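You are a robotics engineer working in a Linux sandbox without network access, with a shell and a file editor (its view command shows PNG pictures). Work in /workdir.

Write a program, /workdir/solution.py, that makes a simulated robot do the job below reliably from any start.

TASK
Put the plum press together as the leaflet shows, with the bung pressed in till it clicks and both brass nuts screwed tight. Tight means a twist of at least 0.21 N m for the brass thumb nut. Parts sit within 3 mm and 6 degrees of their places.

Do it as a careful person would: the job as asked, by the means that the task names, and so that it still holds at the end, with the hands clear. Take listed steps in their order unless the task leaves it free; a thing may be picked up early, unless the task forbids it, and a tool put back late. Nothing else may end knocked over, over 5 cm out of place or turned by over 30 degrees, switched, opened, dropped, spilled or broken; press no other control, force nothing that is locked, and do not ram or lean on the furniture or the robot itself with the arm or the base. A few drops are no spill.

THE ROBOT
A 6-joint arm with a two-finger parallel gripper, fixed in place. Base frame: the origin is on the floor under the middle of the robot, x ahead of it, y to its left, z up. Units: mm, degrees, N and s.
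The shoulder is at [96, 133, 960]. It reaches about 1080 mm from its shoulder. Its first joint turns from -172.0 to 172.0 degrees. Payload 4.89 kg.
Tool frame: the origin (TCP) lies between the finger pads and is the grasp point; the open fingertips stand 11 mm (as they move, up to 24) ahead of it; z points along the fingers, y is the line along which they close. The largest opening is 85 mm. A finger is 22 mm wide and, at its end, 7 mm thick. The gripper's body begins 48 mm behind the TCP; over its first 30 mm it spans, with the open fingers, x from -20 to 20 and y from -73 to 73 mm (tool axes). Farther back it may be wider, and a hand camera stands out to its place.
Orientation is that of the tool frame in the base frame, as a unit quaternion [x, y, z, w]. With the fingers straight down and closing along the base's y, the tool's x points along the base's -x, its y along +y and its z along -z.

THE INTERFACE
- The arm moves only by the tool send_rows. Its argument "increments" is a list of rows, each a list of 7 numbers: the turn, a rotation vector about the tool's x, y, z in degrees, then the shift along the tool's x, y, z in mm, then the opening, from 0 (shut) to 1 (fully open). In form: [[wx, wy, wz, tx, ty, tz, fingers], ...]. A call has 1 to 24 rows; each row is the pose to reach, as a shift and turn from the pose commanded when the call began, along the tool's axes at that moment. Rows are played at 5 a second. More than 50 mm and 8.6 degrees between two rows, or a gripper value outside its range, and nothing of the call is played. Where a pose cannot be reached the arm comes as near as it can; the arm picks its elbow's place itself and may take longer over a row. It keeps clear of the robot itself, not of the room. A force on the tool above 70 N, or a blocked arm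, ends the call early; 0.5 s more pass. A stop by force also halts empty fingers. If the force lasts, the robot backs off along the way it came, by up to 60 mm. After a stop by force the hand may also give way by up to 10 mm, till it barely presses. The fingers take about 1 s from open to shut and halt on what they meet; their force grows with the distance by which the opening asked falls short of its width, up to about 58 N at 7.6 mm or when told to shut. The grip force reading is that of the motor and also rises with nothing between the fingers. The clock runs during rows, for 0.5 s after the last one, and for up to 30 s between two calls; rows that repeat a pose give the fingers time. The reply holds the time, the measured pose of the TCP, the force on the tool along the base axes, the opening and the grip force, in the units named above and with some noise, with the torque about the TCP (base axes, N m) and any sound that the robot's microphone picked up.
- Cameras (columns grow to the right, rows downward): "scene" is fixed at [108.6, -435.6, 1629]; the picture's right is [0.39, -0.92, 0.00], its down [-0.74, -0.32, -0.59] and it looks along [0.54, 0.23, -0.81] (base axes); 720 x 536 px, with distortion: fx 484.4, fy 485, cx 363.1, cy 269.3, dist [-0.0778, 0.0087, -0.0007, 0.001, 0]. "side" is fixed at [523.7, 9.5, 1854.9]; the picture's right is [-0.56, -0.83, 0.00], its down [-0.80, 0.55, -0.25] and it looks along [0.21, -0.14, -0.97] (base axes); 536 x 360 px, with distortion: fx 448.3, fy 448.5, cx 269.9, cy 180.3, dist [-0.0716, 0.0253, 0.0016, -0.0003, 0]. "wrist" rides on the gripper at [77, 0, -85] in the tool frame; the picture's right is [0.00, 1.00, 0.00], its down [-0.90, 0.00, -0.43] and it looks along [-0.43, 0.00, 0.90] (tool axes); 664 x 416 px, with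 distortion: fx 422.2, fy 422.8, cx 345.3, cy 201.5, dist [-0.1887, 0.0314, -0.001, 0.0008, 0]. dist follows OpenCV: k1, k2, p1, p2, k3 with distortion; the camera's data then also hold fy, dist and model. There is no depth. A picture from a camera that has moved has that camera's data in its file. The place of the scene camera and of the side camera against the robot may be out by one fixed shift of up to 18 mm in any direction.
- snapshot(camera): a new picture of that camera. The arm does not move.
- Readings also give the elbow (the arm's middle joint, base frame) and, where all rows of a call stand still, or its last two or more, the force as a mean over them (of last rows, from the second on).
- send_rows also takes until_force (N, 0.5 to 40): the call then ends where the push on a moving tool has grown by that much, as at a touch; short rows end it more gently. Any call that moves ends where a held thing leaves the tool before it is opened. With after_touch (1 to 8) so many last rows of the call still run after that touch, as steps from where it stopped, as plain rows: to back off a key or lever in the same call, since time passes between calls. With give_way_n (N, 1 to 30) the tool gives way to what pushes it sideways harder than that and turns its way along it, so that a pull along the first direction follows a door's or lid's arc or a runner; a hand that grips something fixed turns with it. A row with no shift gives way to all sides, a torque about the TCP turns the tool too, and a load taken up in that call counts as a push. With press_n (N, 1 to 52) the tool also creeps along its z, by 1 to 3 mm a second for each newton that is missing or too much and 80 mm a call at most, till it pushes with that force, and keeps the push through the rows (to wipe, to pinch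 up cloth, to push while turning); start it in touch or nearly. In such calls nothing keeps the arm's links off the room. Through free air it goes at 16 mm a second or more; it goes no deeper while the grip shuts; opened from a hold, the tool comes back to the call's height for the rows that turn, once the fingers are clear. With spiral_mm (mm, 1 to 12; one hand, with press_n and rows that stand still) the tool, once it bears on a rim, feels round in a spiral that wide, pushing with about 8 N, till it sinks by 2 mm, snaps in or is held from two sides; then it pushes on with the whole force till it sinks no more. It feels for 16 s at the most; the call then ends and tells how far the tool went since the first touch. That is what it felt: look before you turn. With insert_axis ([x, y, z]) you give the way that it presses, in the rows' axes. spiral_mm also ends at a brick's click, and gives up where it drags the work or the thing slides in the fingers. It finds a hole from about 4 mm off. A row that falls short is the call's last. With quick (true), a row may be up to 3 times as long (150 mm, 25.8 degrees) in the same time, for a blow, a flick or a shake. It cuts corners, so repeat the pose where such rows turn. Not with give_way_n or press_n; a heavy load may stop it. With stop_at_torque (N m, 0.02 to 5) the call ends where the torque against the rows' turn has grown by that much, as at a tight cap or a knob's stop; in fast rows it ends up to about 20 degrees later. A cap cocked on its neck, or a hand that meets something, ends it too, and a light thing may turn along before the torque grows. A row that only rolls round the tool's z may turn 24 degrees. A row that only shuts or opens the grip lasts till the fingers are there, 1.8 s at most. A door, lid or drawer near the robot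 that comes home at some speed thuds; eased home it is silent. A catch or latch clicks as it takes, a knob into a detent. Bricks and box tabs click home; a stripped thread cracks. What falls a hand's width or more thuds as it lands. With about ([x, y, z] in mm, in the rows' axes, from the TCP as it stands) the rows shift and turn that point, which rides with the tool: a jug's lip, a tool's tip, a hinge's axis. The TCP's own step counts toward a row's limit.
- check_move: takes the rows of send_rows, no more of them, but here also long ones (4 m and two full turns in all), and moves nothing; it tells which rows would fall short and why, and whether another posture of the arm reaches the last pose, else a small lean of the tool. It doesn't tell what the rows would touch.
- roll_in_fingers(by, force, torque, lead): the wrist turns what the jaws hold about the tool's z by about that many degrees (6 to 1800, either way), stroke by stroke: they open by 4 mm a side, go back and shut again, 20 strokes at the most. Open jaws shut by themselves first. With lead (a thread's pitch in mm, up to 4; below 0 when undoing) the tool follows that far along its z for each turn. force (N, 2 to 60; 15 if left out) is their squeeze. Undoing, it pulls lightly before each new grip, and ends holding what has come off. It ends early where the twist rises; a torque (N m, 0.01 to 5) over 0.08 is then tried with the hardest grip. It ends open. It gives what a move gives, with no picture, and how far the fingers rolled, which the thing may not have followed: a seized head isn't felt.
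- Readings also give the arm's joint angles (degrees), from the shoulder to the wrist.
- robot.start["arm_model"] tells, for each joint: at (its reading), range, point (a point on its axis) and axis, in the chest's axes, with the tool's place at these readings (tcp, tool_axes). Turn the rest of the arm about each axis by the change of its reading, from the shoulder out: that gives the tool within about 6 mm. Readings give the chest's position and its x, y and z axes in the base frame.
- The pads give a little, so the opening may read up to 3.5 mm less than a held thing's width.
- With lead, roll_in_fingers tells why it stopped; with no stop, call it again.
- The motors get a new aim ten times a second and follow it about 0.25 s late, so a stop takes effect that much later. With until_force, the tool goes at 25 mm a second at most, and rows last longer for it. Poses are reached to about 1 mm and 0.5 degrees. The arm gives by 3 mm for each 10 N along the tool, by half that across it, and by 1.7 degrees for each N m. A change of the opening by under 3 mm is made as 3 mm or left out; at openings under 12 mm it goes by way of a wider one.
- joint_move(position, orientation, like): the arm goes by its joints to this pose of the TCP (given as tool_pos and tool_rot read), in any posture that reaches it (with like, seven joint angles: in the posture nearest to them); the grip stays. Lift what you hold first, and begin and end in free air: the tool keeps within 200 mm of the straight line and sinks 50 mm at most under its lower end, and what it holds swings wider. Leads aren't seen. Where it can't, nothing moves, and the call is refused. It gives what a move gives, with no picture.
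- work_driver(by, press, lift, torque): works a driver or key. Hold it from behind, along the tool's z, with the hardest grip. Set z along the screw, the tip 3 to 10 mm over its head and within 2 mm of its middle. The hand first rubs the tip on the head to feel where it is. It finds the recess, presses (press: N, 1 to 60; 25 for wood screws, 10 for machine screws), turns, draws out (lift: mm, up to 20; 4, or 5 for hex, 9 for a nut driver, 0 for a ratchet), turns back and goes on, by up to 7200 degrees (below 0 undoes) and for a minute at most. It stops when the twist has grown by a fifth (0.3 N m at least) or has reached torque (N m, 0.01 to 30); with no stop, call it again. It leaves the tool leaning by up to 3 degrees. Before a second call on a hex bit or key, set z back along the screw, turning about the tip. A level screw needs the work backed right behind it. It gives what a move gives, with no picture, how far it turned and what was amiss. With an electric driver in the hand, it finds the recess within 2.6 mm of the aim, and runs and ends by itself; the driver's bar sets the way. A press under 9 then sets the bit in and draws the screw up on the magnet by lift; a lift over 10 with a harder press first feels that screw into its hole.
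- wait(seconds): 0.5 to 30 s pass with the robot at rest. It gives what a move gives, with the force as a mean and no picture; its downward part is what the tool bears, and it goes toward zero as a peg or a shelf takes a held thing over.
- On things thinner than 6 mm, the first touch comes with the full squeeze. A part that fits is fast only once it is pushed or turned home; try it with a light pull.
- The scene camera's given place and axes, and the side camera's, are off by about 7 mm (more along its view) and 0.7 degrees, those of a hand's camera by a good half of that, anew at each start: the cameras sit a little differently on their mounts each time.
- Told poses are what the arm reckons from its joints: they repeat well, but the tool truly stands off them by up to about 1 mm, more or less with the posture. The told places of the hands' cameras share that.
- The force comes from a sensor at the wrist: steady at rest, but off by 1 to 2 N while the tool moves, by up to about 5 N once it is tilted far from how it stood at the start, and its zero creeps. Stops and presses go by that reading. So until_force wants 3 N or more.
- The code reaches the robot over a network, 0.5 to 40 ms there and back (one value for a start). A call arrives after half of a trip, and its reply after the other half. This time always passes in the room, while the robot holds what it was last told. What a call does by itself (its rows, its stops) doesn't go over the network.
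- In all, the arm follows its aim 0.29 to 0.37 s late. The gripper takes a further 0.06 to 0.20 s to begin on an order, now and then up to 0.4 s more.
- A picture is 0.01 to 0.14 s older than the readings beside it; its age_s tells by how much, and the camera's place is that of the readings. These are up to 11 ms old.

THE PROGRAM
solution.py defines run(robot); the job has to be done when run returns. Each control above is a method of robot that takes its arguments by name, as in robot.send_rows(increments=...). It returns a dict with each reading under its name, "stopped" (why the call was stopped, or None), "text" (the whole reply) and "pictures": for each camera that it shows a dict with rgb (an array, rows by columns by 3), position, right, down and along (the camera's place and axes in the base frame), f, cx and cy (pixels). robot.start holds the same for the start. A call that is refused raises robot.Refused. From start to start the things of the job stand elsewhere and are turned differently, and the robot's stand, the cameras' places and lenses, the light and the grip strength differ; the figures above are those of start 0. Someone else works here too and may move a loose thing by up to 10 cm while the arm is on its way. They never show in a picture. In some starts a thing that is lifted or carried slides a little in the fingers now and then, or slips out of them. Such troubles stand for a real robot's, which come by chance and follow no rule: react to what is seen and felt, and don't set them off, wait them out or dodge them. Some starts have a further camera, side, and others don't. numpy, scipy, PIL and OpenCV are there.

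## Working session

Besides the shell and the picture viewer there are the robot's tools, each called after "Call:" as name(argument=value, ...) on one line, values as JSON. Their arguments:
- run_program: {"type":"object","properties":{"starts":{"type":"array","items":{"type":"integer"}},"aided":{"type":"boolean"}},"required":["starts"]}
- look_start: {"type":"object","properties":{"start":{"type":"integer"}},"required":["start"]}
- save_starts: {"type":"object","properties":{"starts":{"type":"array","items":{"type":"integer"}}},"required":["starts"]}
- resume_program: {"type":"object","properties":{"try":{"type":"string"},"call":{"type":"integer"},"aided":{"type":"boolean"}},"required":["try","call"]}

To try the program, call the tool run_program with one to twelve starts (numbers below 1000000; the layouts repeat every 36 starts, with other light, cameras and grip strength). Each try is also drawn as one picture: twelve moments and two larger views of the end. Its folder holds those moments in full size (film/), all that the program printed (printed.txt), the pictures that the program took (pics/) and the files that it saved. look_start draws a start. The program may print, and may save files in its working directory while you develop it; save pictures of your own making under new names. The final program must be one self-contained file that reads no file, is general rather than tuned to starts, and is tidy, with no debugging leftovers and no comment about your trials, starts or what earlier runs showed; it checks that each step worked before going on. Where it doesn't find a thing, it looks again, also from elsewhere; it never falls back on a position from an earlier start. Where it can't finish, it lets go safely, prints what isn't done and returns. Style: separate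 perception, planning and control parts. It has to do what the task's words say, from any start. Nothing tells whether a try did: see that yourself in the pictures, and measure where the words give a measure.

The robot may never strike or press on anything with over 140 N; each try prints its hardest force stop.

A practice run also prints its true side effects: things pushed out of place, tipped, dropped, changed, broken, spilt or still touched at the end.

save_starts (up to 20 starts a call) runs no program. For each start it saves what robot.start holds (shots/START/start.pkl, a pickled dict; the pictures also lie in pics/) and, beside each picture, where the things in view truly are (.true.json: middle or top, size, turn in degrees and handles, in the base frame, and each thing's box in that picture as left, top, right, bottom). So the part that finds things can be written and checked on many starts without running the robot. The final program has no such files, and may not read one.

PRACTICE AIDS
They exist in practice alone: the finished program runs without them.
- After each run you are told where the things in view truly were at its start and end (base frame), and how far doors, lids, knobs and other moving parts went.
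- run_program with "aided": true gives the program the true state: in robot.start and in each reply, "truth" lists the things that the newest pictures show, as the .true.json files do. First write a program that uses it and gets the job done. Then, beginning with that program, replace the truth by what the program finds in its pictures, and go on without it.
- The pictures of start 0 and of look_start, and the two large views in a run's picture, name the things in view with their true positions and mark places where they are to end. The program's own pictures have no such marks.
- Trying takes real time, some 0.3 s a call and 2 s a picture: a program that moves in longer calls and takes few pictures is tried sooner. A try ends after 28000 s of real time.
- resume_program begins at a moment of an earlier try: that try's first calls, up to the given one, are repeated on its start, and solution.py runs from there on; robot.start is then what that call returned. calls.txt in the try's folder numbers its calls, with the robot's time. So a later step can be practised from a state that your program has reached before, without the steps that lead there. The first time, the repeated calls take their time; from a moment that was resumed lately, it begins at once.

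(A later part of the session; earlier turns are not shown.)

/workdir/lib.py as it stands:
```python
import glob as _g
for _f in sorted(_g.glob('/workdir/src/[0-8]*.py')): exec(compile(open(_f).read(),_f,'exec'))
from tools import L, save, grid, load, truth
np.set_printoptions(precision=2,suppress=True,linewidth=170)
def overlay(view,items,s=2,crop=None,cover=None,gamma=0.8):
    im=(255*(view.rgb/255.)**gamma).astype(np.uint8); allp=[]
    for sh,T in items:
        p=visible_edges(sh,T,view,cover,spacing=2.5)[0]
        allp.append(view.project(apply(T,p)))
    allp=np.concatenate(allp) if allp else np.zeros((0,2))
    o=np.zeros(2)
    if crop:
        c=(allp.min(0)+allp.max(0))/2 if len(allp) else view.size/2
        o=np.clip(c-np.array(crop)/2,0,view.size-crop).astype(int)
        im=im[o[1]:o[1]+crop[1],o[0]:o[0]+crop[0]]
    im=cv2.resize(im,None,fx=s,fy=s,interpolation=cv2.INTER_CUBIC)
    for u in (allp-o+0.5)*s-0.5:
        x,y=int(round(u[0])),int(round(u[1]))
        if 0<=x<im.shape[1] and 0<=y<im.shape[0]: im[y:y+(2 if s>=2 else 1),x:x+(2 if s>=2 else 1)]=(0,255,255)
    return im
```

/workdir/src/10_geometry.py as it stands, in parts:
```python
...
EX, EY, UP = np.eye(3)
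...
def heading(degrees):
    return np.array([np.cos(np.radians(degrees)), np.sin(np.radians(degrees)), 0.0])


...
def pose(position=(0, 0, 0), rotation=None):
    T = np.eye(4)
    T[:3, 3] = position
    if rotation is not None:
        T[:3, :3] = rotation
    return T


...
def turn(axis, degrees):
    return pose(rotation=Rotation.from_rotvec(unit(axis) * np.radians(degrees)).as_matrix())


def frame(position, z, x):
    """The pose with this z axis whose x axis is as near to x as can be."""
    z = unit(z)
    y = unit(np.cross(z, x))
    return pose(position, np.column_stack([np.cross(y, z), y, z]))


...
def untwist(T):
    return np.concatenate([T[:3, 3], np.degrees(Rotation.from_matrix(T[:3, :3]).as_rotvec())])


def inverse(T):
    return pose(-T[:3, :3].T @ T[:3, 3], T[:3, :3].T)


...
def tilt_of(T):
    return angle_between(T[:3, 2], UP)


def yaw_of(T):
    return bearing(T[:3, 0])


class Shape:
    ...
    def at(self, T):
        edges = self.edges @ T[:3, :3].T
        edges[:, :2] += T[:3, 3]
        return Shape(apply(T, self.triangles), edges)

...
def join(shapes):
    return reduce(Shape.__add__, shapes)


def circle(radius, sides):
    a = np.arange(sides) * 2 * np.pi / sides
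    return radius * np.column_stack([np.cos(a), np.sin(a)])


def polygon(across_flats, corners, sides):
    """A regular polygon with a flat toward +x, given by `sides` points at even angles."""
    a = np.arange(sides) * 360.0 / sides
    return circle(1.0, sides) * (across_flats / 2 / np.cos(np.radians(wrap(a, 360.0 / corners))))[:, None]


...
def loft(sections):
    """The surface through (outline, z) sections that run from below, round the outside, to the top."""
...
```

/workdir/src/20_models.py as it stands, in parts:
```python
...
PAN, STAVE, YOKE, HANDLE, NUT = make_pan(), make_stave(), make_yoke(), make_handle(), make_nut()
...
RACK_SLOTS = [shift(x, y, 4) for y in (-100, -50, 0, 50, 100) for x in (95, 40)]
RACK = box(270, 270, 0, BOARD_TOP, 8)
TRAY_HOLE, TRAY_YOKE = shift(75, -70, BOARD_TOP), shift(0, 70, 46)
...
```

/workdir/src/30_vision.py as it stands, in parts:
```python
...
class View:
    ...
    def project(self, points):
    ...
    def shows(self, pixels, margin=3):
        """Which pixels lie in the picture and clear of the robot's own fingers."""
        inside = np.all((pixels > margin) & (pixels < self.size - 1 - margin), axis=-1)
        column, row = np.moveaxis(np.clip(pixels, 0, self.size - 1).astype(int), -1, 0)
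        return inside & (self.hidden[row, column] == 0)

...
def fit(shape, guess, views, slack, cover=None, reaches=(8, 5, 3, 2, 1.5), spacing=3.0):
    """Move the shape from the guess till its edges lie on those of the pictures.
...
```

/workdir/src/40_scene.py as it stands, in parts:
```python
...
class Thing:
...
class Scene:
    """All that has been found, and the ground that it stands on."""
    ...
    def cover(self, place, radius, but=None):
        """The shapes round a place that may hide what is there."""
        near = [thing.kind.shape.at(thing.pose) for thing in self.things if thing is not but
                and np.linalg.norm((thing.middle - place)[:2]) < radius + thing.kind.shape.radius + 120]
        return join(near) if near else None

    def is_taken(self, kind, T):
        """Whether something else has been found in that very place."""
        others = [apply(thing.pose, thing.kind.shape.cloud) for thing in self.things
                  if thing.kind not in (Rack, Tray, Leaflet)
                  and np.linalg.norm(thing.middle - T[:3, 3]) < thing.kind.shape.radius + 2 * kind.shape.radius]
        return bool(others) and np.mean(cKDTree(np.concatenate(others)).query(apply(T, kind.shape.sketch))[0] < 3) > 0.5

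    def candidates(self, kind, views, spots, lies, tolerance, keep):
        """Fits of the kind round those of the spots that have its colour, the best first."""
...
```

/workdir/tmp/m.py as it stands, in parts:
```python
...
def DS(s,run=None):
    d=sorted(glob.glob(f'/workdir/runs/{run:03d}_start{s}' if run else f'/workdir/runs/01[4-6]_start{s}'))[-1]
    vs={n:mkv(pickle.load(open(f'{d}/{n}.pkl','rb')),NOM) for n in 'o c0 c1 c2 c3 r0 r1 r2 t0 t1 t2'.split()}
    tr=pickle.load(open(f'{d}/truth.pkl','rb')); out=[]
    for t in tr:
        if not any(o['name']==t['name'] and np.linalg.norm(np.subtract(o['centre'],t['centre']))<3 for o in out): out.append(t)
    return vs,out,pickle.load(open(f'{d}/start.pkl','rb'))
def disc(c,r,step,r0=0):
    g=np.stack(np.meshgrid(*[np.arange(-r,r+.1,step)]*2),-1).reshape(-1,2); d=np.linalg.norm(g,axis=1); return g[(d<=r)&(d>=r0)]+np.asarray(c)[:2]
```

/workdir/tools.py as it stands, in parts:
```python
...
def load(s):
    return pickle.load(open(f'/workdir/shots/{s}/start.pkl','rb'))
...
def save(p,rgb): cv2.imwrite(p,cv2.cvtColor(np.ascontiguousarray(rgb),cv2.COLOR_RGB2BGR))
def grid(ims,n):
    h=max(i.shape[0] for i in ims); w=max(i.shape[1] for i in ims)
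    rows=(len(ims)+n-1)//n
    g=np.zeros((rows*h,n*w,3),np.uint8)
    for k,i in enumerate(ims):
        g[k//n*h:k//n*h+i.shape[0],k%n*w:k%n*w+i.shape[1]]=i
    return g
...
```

View /workdir/tmp/a.png

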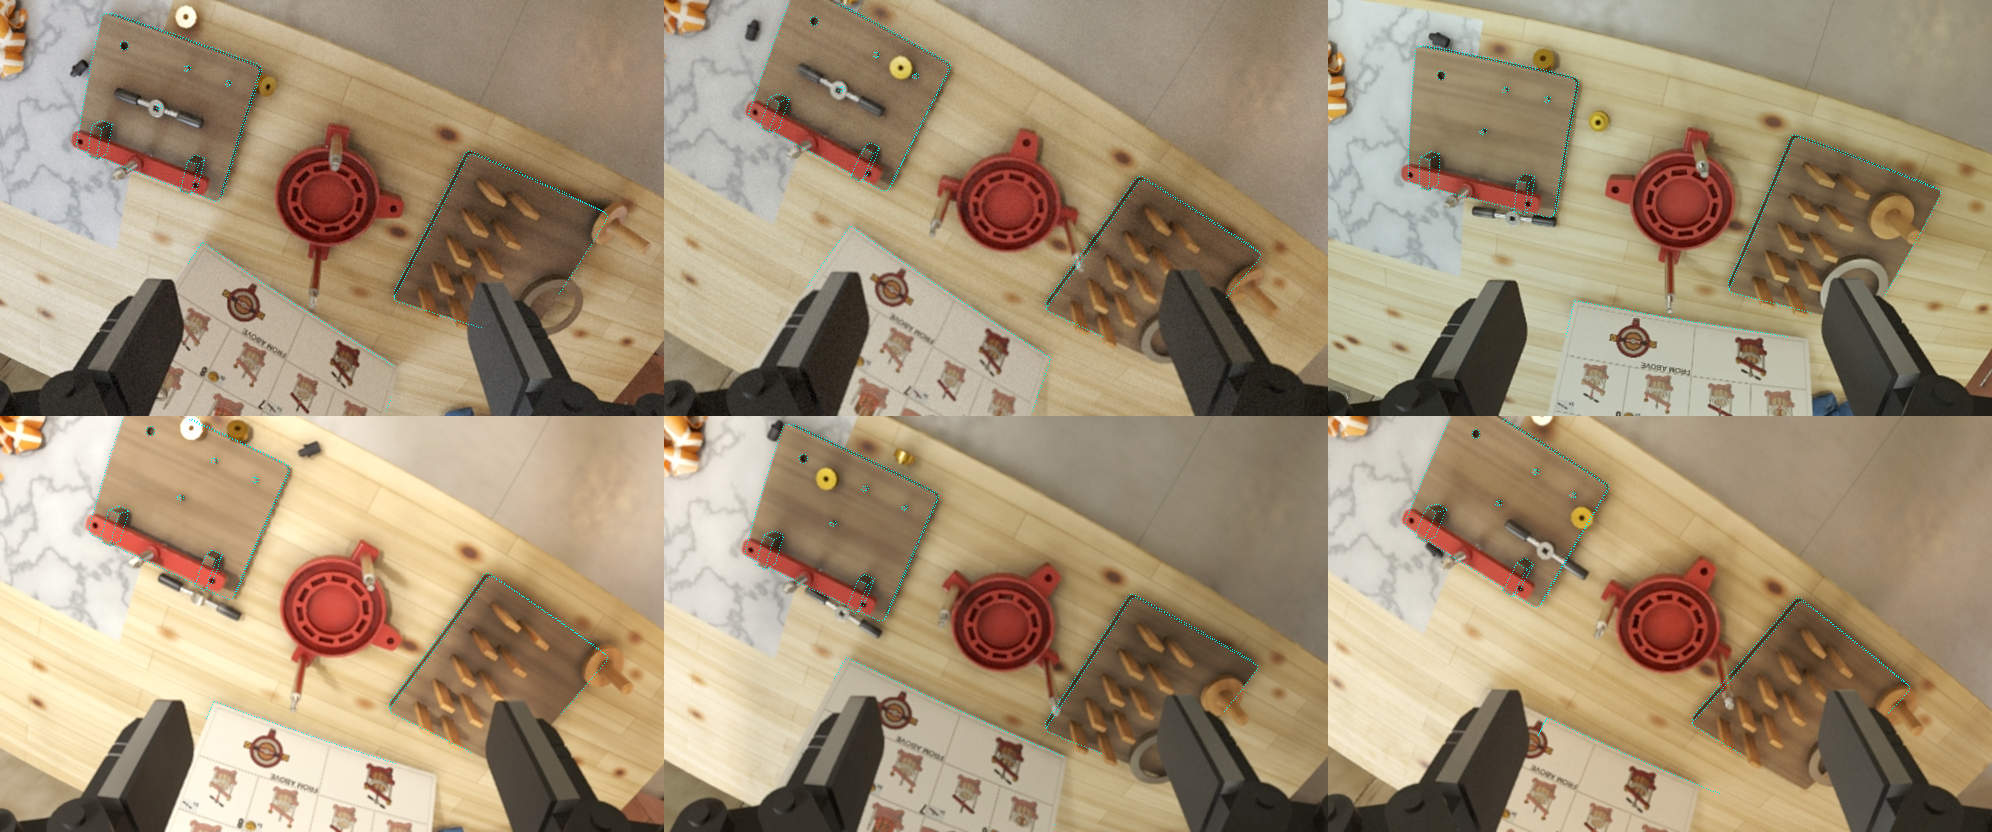

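```bash
cd /workdir; cat >> tmp/m.py <<'E'
KINDS={k.name:k for k in (Pan,Rack,Tray,Leaflet,Bung,Stave,Hoop,Piston,Yoke,Handle,Nut)}
def desc(f): return (round(f.score,2),f.count,*np.round(f.pose[:3,3]).astype(int).tolist(),round(yaw_of(f.pose)),round(tilt_of(f.pose)))
E
cat > tmp/a.py <<'E'
exec(open('/workdir/tmp/m.py').read())
ims=[]
for s in map(int,sys.argv[1:]):
    vs,tr,st=DS(s); pan,m=pickle.load(open(f'tmp/cal{s}.pkl','rb'))
    for v in vs.values(): v.camera=v.tool@m
    sc=Scene(); sc.things=[Thing(KINDS[n],T) for n,T in pickle.load(open(f'tmp/fix{s}.pkl','rb'))]
    rack,tray=sc.all(Rack,Tray); R=[vs[n] for n in ('r0','r1','r2')]; Tv=[vs[n] for n in ('t0','t1','t2')]
    full=RACK+join(STAVE.at(T) for T in RACK_SLOTS); t0=time.time()
    fs=[fit(full,rack.pose@turn(UP,a),R,(3,3,0,0,0,2),None,(5,3,2,1.5),5) for a in (0,90,180,270)]; print(s,'rack',[desc(f) for f in fs],time.time()-t0)
    rack.pose=max(fs,key=lambda f:f.score).pose
    sc.things+=[Thing(Stave,rack.pose@T) for T in RACK_SLOTS]+[Thing(Yoke,tray.pose@TRAY_YOKE)]
    for t in sc.all(Stave):
        f=fit(STAVE,t.pose,R,(1.5,1.5,1,2,2,3),sc.cover(t.middle,45,t),(4,3,2,1.5)); print('   ',round(f.score,2),f.count,untwist(inverse(t.pose)@f.pose),end='\n' if s==1 else '\r'); t.pose=f.pose
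    t=sc.things[-1]; f=fit(YOKE,t.pose,Tv,(5,5,1,2,2,3),sc.cover(t.middle,100,t),(8,4,3,2,1.5)); print('   yoke',round(f.score,2),f.count,untwist(inverse(t.pose)@f.pose)); t.pose=f.pose
    for kind,board,views,tol,n in ((Hoop,rack,R,4,1),(Piston,rack,R,4,1),(Handle,tray,Tv,4,1),(Nut,tray,Tv,3,2),(Bung,tray,Tv,3,1)):
        t0=time.time(); fs=sc.candidates(kind,views,disc(board.pose[:3,3],270,1.7*tol),kind.rests,tol,16); out=[]
        for f in fs:
            if not sc.is_taken(kind,f.pose):
                if len(out)<n: sc.things.append(Thing(kind,f.pose)); out.append(desc(f))
                elif np.linalg.norm(f.pose[:3,3]-sc.things[-1].pose[:3,3])>15: out.append(desc(f)); break
        print('  ',kind.name,out,round(time.time()-t0,1),[(t['centre'],t['tilt']) for t in tr if kind.name in t['name']][:2])
    it=[(t.kind.shape,t.pose) for t in sc.things[4:]]
    ims+=[overlay(vs['r1'],it[:10]+it[11:13],1),overlay(vs['t1'],it[10:11]+it[13:],1)]
    pickle.dump([(t.kind.name,t.pose) for t in sc.things],open(f'tmp/all{s}.pkl','wb'))
save(f'tmp/a{sys.argv[1]}.png',grid(ims,2))
E
export OMP_NUM_THREADS=1 OPENBLAS_NUM_THREADS=1; (python tmp/a.py 1 8 10 > tmp/o1.txt &  python tmp/a.py 11 19 28 > tmp/o2.txt; wait); cat tmp/o1.txt tmp/o2.txt | sed 's/.*\r//'
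```

```text
1 rack [(0.2, 1314, 954, -107, 740, 45, 0), (0.22, 1312, 954, -107, 740, 135, 0), (0.44, 1291, 954, -107, 740, -135, 0), (0.2, 1321, 954, -107, 740, -45, 0)] 0.2354738712310791
    0.48 93 [-0.11 -0.    0.14 -0.05 -0.03  0.6 ]
    0.6 97 [-0.2  -0.18 -0.01 -0.15  0.08 -0.52]
    0.46 107 [-0.05 -0.18  0.23 -0.08  0.02  1.21]
    0.55 104 [-0.16 -0.02  0.15  0.03  0.04 -0.22]
    0.44 111 [-0.28  0.14 -0.02  0.17  0.2   1.34]
    0.55 113 [ 0.    0.06  0.24  0.15 -0.07 -0.36]
    0.47 114 [-0.19  0.08  0.16  0.22  0.17  0.94]
    0.54 117 [-0.05  0.15 -0.11  0.17  0.1  -0.36]
    0.37 107 [ 0.15  0.02 -0.04  0.06  0.01  1.43]
    0.35 116 [ 0.16  0.02  0.07 -0.16  0.1   0.6 ]
   yoke 0.54 1036 [ 0.19  0.27 -0.8   0.12  0.19  0.1 ]
   hoop [(0.56, 680, 1078, -52, 756, 72, 1), (0.17, 232, 757, -298, 754, 131, 13)] 4.7 [([1078.0, -52.0, 764.0], 0)]
   piston [(0.47, 274, 964, 76, 755, 61, 26), (0.24, 82, 783, -330, 758, 85, 29)] 6.8 [([978.0, 90.0, 792.0], 26)]
   handle [(0.46, 350, 526, -485, 763, 45, 1), (0.29, 68, 598, -553, 764, 45, 1)] 11.3 [([527.0, -484.0, 764.0], 0)]
   nut [(0.49, 170, 434, -393, 748, 72, 13), (0.43, 100, 563, -335, 752, 50, 50), (0.22, 105, 354, -672, 755, -47, 86)] 1.7 [([564.0, -335.0, 752.0], 49)]
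   bung [(0.46, 130, 420, -585, 748, -163, 90), (0.36, 68, 302, -628, 750, 40, 33)] 4.8 []
8 rack [(0.13, 1222, 884, 37, 740, 45, 0), (0.14, 1166, 884, 37, 740, 135, 0), (0.33, 1193, 884, 36, 740, -135, 0), (0.14, 1239, 884, 37, 740, -45, 0)] 0.2272181510925293
   yoke 0.43 1043 [ 0.19  0.51  0.12  0.11 -0.12 -0.06]
   hoop [(0.5, 674, 1000, 53, 755, 72, 1), (0.25, 211, 701, -161, 755, 131, 13)] 5.0 [([1000.0, 52.0, 764.0], 0)]
   piston [(0.35, 294, 929, 191, 752, -2, 22), (0.17, 290, 994, 55, 773, 99, 8)] 6.3 [([940.0, 202.0, 791.0], 22)]
   handle [(0.39, 356, 457, -343, 763, 45, 1), (0.17, 339, 431, -369, 768, -131, 92)] 10.3 [([456.0, -343.0, 764.0], 0)]
   nut [(0.44, 178, 454, -250, 764, 0, 2), (0.21, 175, 345, -295, 752, -19, 91), (0.22, 133, 229, -488, 757, 1, 114)] 1.3 [([453.0, -250.0, 764.0], 0)]
   bung [(0.3, 139, 331, -447, 747, -19, 78), (0.28, 133, 342, -460, 742, 140, 62)] 3.7 []
10 rack [(0.22, 1238, 846, -156, 740, 42, 0), (0.25, 1189, 846, -156, 740, 132, 0), (0.51, 1205, 846, -156, 740, -138, 0), (0.23, 1253, 846, -156, 740, -48, 0)] 0.20958733558654785
   yoke 0.6 1047 [ 0.08 -0.02  0.11  0.32  0.06  0.02]
   hoop [(0.67, 719, 935, -164, 756, 0, 1), (0.36, 198, 662, -325, 753, 0, 15)] 4.7 [([935.0, -163.0, 764.0], 0)]
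   piston [(0.54, 343, 846, -63, 756, -120, 0), (0.18, 251, 941, -158, 762, -164, 20)] 4.7 [([846.0, -62.0, 797.0], 0)]
   handle [(0.52, 255, 551, -569, 749, -128, 2), (0.29, 224, 539, -563, 763, 66, 17)] 12.1 [([551.0, -569.0, 748.0], 0)]
   nut [(0.56, 136, 389, -390, 750, 144, 25), (0.49, 111, 499, -372, 741, 0, 6), (0.26, 137, 194, -666, 757, 23, 113)] 1.5 [([499.0, -372.0, 748.0], 180)]
   bung [(0.49, 119, 274, -506, 749, -155, 94), (0.32, 73, 197, -665, 750, 0, 19)] 4.6 []
11 rack [(0.21, 1323, 922, -16, 740, 41, 0), (0.23, 1295, 922, -16, 740, 131, 0), (0.48, 1281, 922, -16, 740, -139, 0), (0.21, 1317, 922, -16, 740, -49, 0)] 0.21251797676086426
   yoke 0.54 1041 [-0.04  0.29 -1.27  0.35  0.31  0.16]
   hoop [(0.51, 678, 1072, 4, 754, 33, 14), (0.16, 717, 1061, 16, 767, 98, 6)] 4.5 [([1074.0, 6.0, 763.0], 14)]
   piston [(0.49, 288, 944, 158, 756, 0, 0), (0.24, 93, 764, -220, 747, 60, 13)] 6.7 [([944.0, 159.0, 797.0], 0)]
   handle [(0.49, 243, 633, -417, 751, -137, 93), (0.22, 164, 580, -440, 769, -140, 85)] 8.0 [([634.0, -417.0, 752.0], 90)]
   nut [(0.51, 162, 438, -274, 751, 144, 38), (0.45, 184, 413, -324, 762, 143, 3), (0.26, 135, 263, -524, 757, 23, 114)] 1.6 [([414.0, -325.0, 764.0], 0)]
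   bung [(0.33, 83, 492, -183, 746, -84, 54), (0.32, 82, 275, -535, 751, 163, 94)] 3.1 []
19 rack [(0.18, 1217, 847, 1, 740, 45, 0), (0.19, 1190, 847, 1, 740, 135, 0), (0.42, 1205, 848, 0, 740, -135, 0), (0.18, 1231, 847, 1, 740, -45, 0)] 0.17369556427001953
   yoke 0.5 1018 [ 0.55 -0.41 -1.13  0.71  0.22 -0.16]
   hoop [(0.62, 587, 968, -7, 756, 0, 1), (0.24, 234, 648, -183, 754, -33, 11)] 4.7 [([969.0, -7.0, 764.0], 0)]
   piston [(0.49, 324, 877, 116, 756, -120, 0), (0.18, 237, 972, -3, 762, 164, 19)] 6.3 [([878.0, 117.0, 797.0], 0)]
   handle [(0.39, 234, 551, -428, 747, 37, 4), (0.22, 214, 515, -445, 767, -137, 103)] 10.8 [([551.0, -428.0, 748.0], 0)]
   nut [(0.57, 177, 360, -359, 763, -71, 4), (0.28, 120, 221, -537, 751, -103, 64), (0.19, 237, 367, -248, 755, -81, 137)] 1.3 [([372.0, -251.0, 753.0], 90)]
   bung [(0.44, 123, 264, -410, 746, -49, 75), (0.31, 72, 197, -523, 751, 0, 17)] 3.8 []
28 rack [(0.2, 1368, 943, 42, 740, 43, 0), (0.23, 1364, 943, 42, 740, 133, 0), (0.46, 1299, 943, 42, 740, -137, 0), (0.21, 1335, 943, 42, 740, -47, 0)] 0.20562529563903809
   yoke 0.53 1038 [-0.26  0.23  0.25  0.51  0.25  0.19]
   hoop [(0.52, 711, 1063, 97, 757, 0, 1), (0.35, 178, 756, -145, 754, 0, 13)] 4.8 [([1063.0, 97.0, 764.0], 0)]
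   piston [(0.47, 365, 973, 202, 757, 33, 1), (0.19, 100, 770, -118, 755, -84, 25)] 6.8 [([973.0, 202.0, 797.0], 0)]
   handle [(0.54, 348, 606, -293, 765, 43, 2), (0.24, 240, 649, -253, 757, 48, 82)] 7.1 [([605.0, -293.0, 764.0], 0)]
   nut [(0.53, 170, 573, -231, 764, -73, 5), (0.47, 171, 427, -252, 750, -72, 12), (0.23, 134, 299, -489, 758, 28, 110)] 1.6 [([573.0, -231.0, 764.0], 0)]
   bung [(0.32, 78, 516, -435, 761, 0, 6), (0.31, 75, 301, -488, 750, 0, 43)] 3.0 []
```

```bash
cd /workdir; cat > tmp/a.py <<'E'
exec(open('/workdir/tmp/m.py').read())
ims=[]
for s in (1,8,10,11,19,28):
    vs,tr,st=DS(s); pan,m=pickle.load(open(f'tmp/cal{s}.pkl','rb'))
    for v in vs.values(): v.camera=v.tool@m
    th=[Thing(KINDS[n],T) for n,T in pickle.load(open(f'tmp/all{s}.pkl','rb'))]
    for t in th[-3:]:
        for n in ('t0','t1','t2'):
            ims.append(overlay(vs[n],[(t.kind.shape,t.pose)],4,crop=(54,50)))
save('tmp/a.png',grid(ims,9))
E
python tmp/a.py
```

```text
(no output)
```

View /workdir/tmp/a.png

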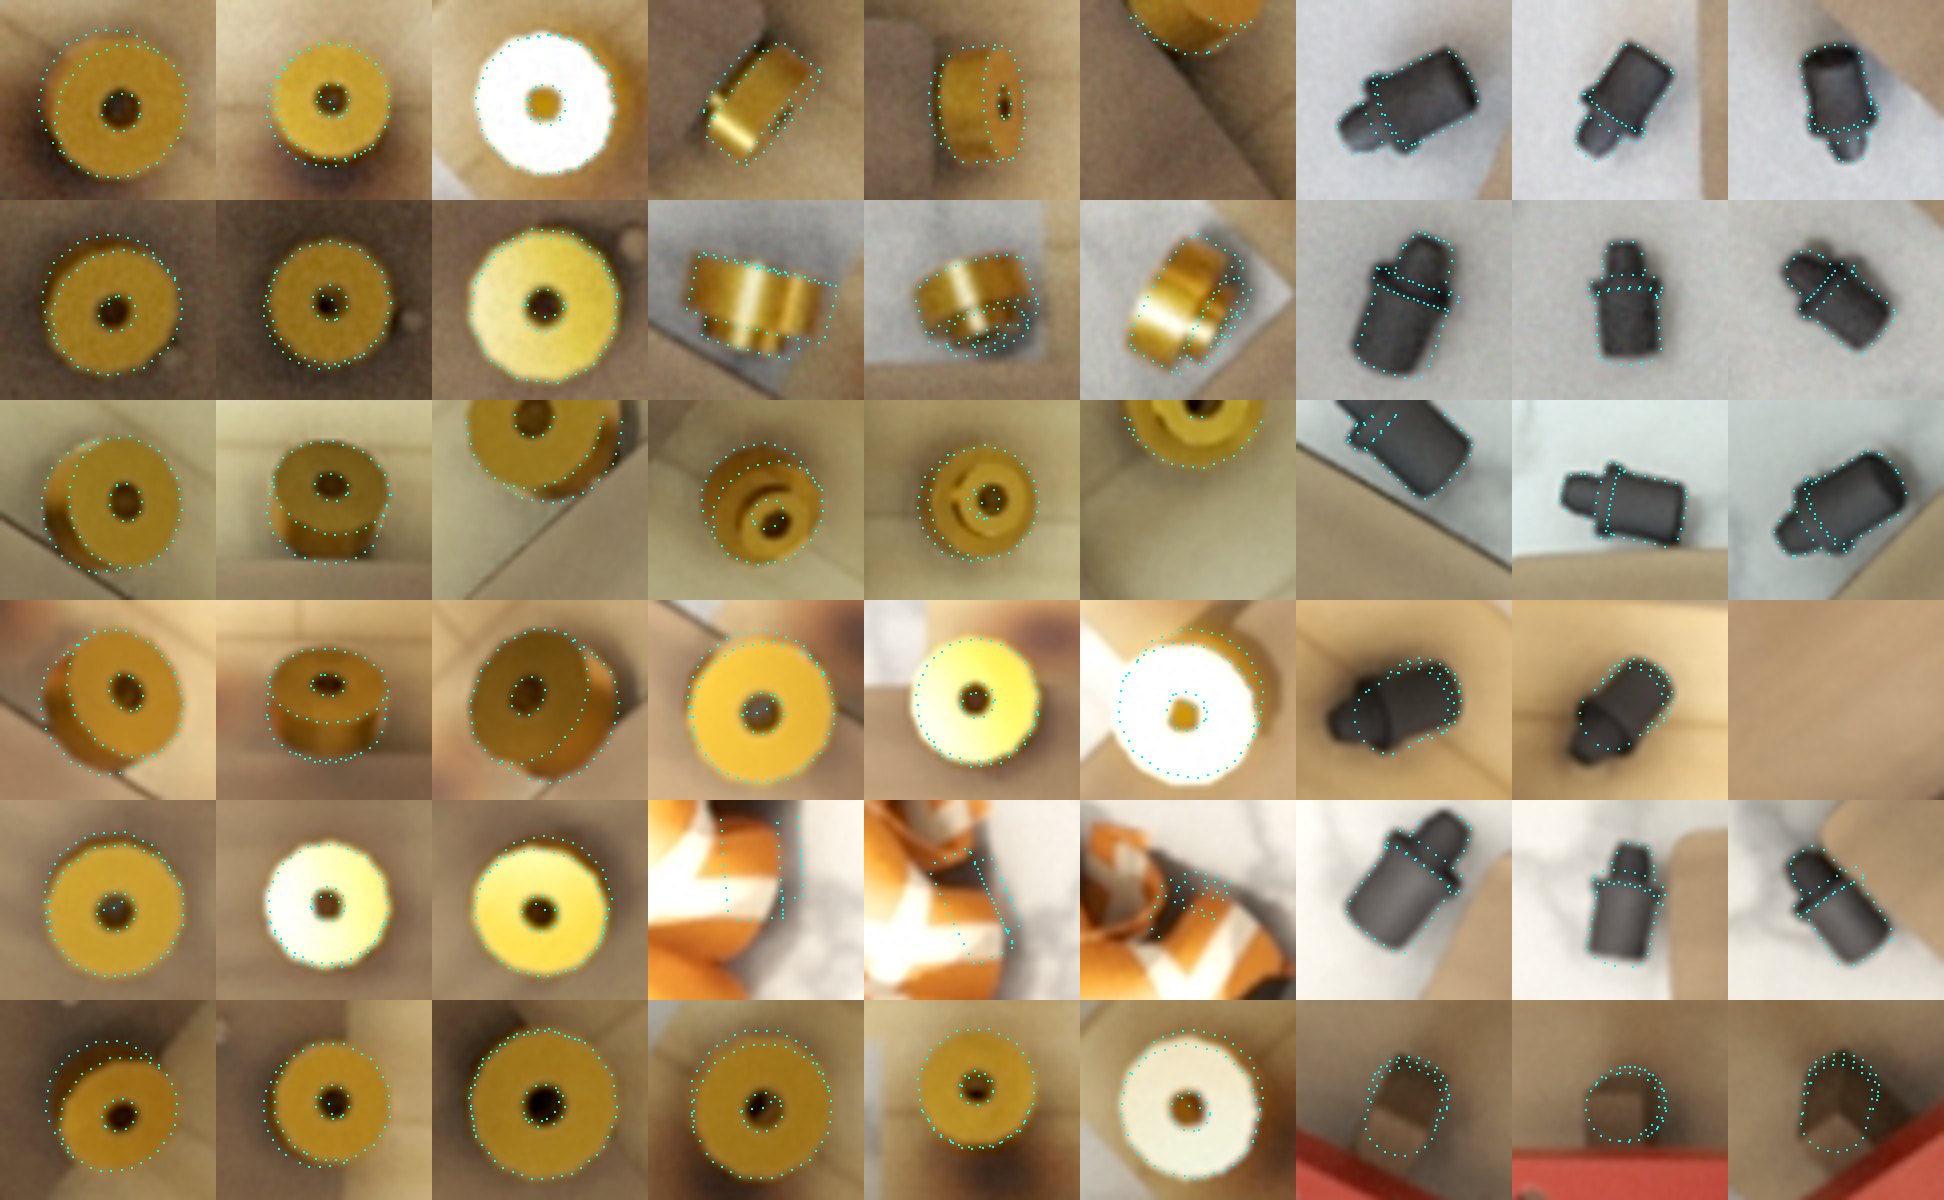

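```bash
cd /workdir; cat > tmp/a.py <<'E'
exec(open('/workdir/tmp/m.py').read())
def nut(af,h,rc,H=16):
    bore, head, collar = circle(4.0, 24), polygon(af, 12, 24), circle(rc, 24)
    return loft([(bore, -8), (collar, -8), (collar, 8-h), (head, 8-h), (head, 8), (bore, 8), (bore, -8)])
cases=[]
for s,k,g in ((8,-2,None),(10,-2,pose([499,-372,748])@turn(EX,180)),(10,-3,None),(11,-3,None),(1,-2,None),(19,-2,frame([372,-251,753],heading(-81),UP)),(19,-2,frame([372,-251,753],heading(-45),UP))):
    vs,tr,st=DS(s); pan,m=pickle.load(open(f'tmp/cal{s}.pkl','rb'))
    for v in vs.values(): v.camera=v.tool@m
    th=[Thing(KINDS[n],T) for n,T in pickle.load(open(f'tmp/all{s}.pkl','rb'))]
    sc=Scene(); sc.things=th[:-3]
    cases.append((th[k].pose if g is None else g,list(vs.values()),sc.cover(th[k].pose[:3,3],200)))
def best(N,T,V,c):
    return max((fit(N,T@turn(UP,a),V,(2,2,2,10,10,10),c,(5,3,2,1.5,1.2,1.2),2) for a in (0,15)),key=lambda f:f.score)
for af in (27.4,28):
  for h in (9,10,11):
    for rc in (7.5,8,9):
        N=nut(af,h,rc); r=[best(N,*c) for c in cases]
        print(af,h,rc,np.array([f.score for f in r]),round(np.mean([f.score for f in r[:5]]),3),[round(tilt_of(f.pose)) for f in r])
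N=nut(27.7,10,8); ims=[]
for c in cases:
    f=best(N,*c)
    vv=[v for v in c[1] if v.shows(v.project(f.pose[:3,3]),15)]
    ims+=([overlay(v,[(N,f.pose)],4,crop=(54,50)) for v in vv]+[np.zeros((10,10,3),np.uint8)]*7)[:7]
save('tmp/a.png',grid(ims,7))
E
python tmp/a.py
```

```text
27.4 9 7.5 [0.24 0.41 0.56 0.53 0.42 0.09 0.15] 0.432 [91, 179, 24, 36, 49, 91, 92]
27.4 9 8 [0.25 0.43 0.56 0.53 0.42 0.09 0.14] 0.437 [89, 178, 24, 36, 49, 91, 91]
27.4 9 9 [0.22 0.47 0.55 0.53 0.42 0.11 0.14] 0.437 [93, 179, 24, 36, 49, 93, 88]
27.4 10 7.5 [0.24 0.42 0.58 0.58 0.45 0.09 0.14] 0.456 [89, 180, 24, 36, 48, 91, 91]
27.4 10 8 [0.25 0.44 0.58 0.58 0.45 0.08 0.13] 0.459 [89, 179, 25, 36, 48, 94, 93]
27.4 10 9 [0.23 0.49 0.58 0.58 0.44 0.1  0.15] 0.464 [93, 179, 24, 36, 48, 93, 88]
27.4 11 7.5 [0.24 0.42 0.6  0.57 0.49 0.08 0.14] 0.465 [89, 178, 24, 37, 48, 96, 92]
27.4 11 8 [0.24 0.44 0.6  0.57 0.49 0.08 0.15] 0.465 [88, 177, 24, 37, 48, 94, 92]
27.4 11 9 [0.23 0.49 0.59 0.57 0.48 0.09 0.15] 0.473 [92, 180, 24, 37, 48, 96, 89]
28 9 7.5 [0.22 0.41 0.54 0.53 0.42 0.09 0.16] 0.426 [93, 178, 26, 37, 49, 92, 93]
28 9 8 [0.22 0.43 0.54 0.52 0.42 0.09 0.15] 0.425 [93, 179, 26, 37, 50, 91, 93]
28 9 9 [0.22 0.47 0.53 0.52 0.42 0.11 0.14] 0.431 [93, 179, 26, 37, 49, 93, 88]
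28 10 7.5 [0.23 0.42 0.57 0.55 0.45 0.1  0.13] 0.444 [93, 179, 26, 38, 49, 97, 89]
28 10 8 [0.23 0.44 0.56 0.55 0.46 0.08 0.15] 0.447 [93, 179, 26, 38, 49, 91, 93]
28 10 9 [0.23 0.49 0.56 0.55 0.45 0.11 0.14] 0.456 [93, 179, 26, 38, 49, 99, 89]
28 11 7.5 [0.23 0.41 0.56 0.52 0.48 0.09 0.13] 0.439 [92, 178, 25, 38, 49, 91, 93]
28 11 8 [0.23 0.42 0.56 0.51 0.48 0.09 0.15] 0.439 [92, 178, 25, 38, 49, 91, 93]
28 11 9 [0.22 0.47 0.55 0.51 0.48 0.09 0.15] 0.449 [89, 178, 25, 39, 49, 96, 89]
```

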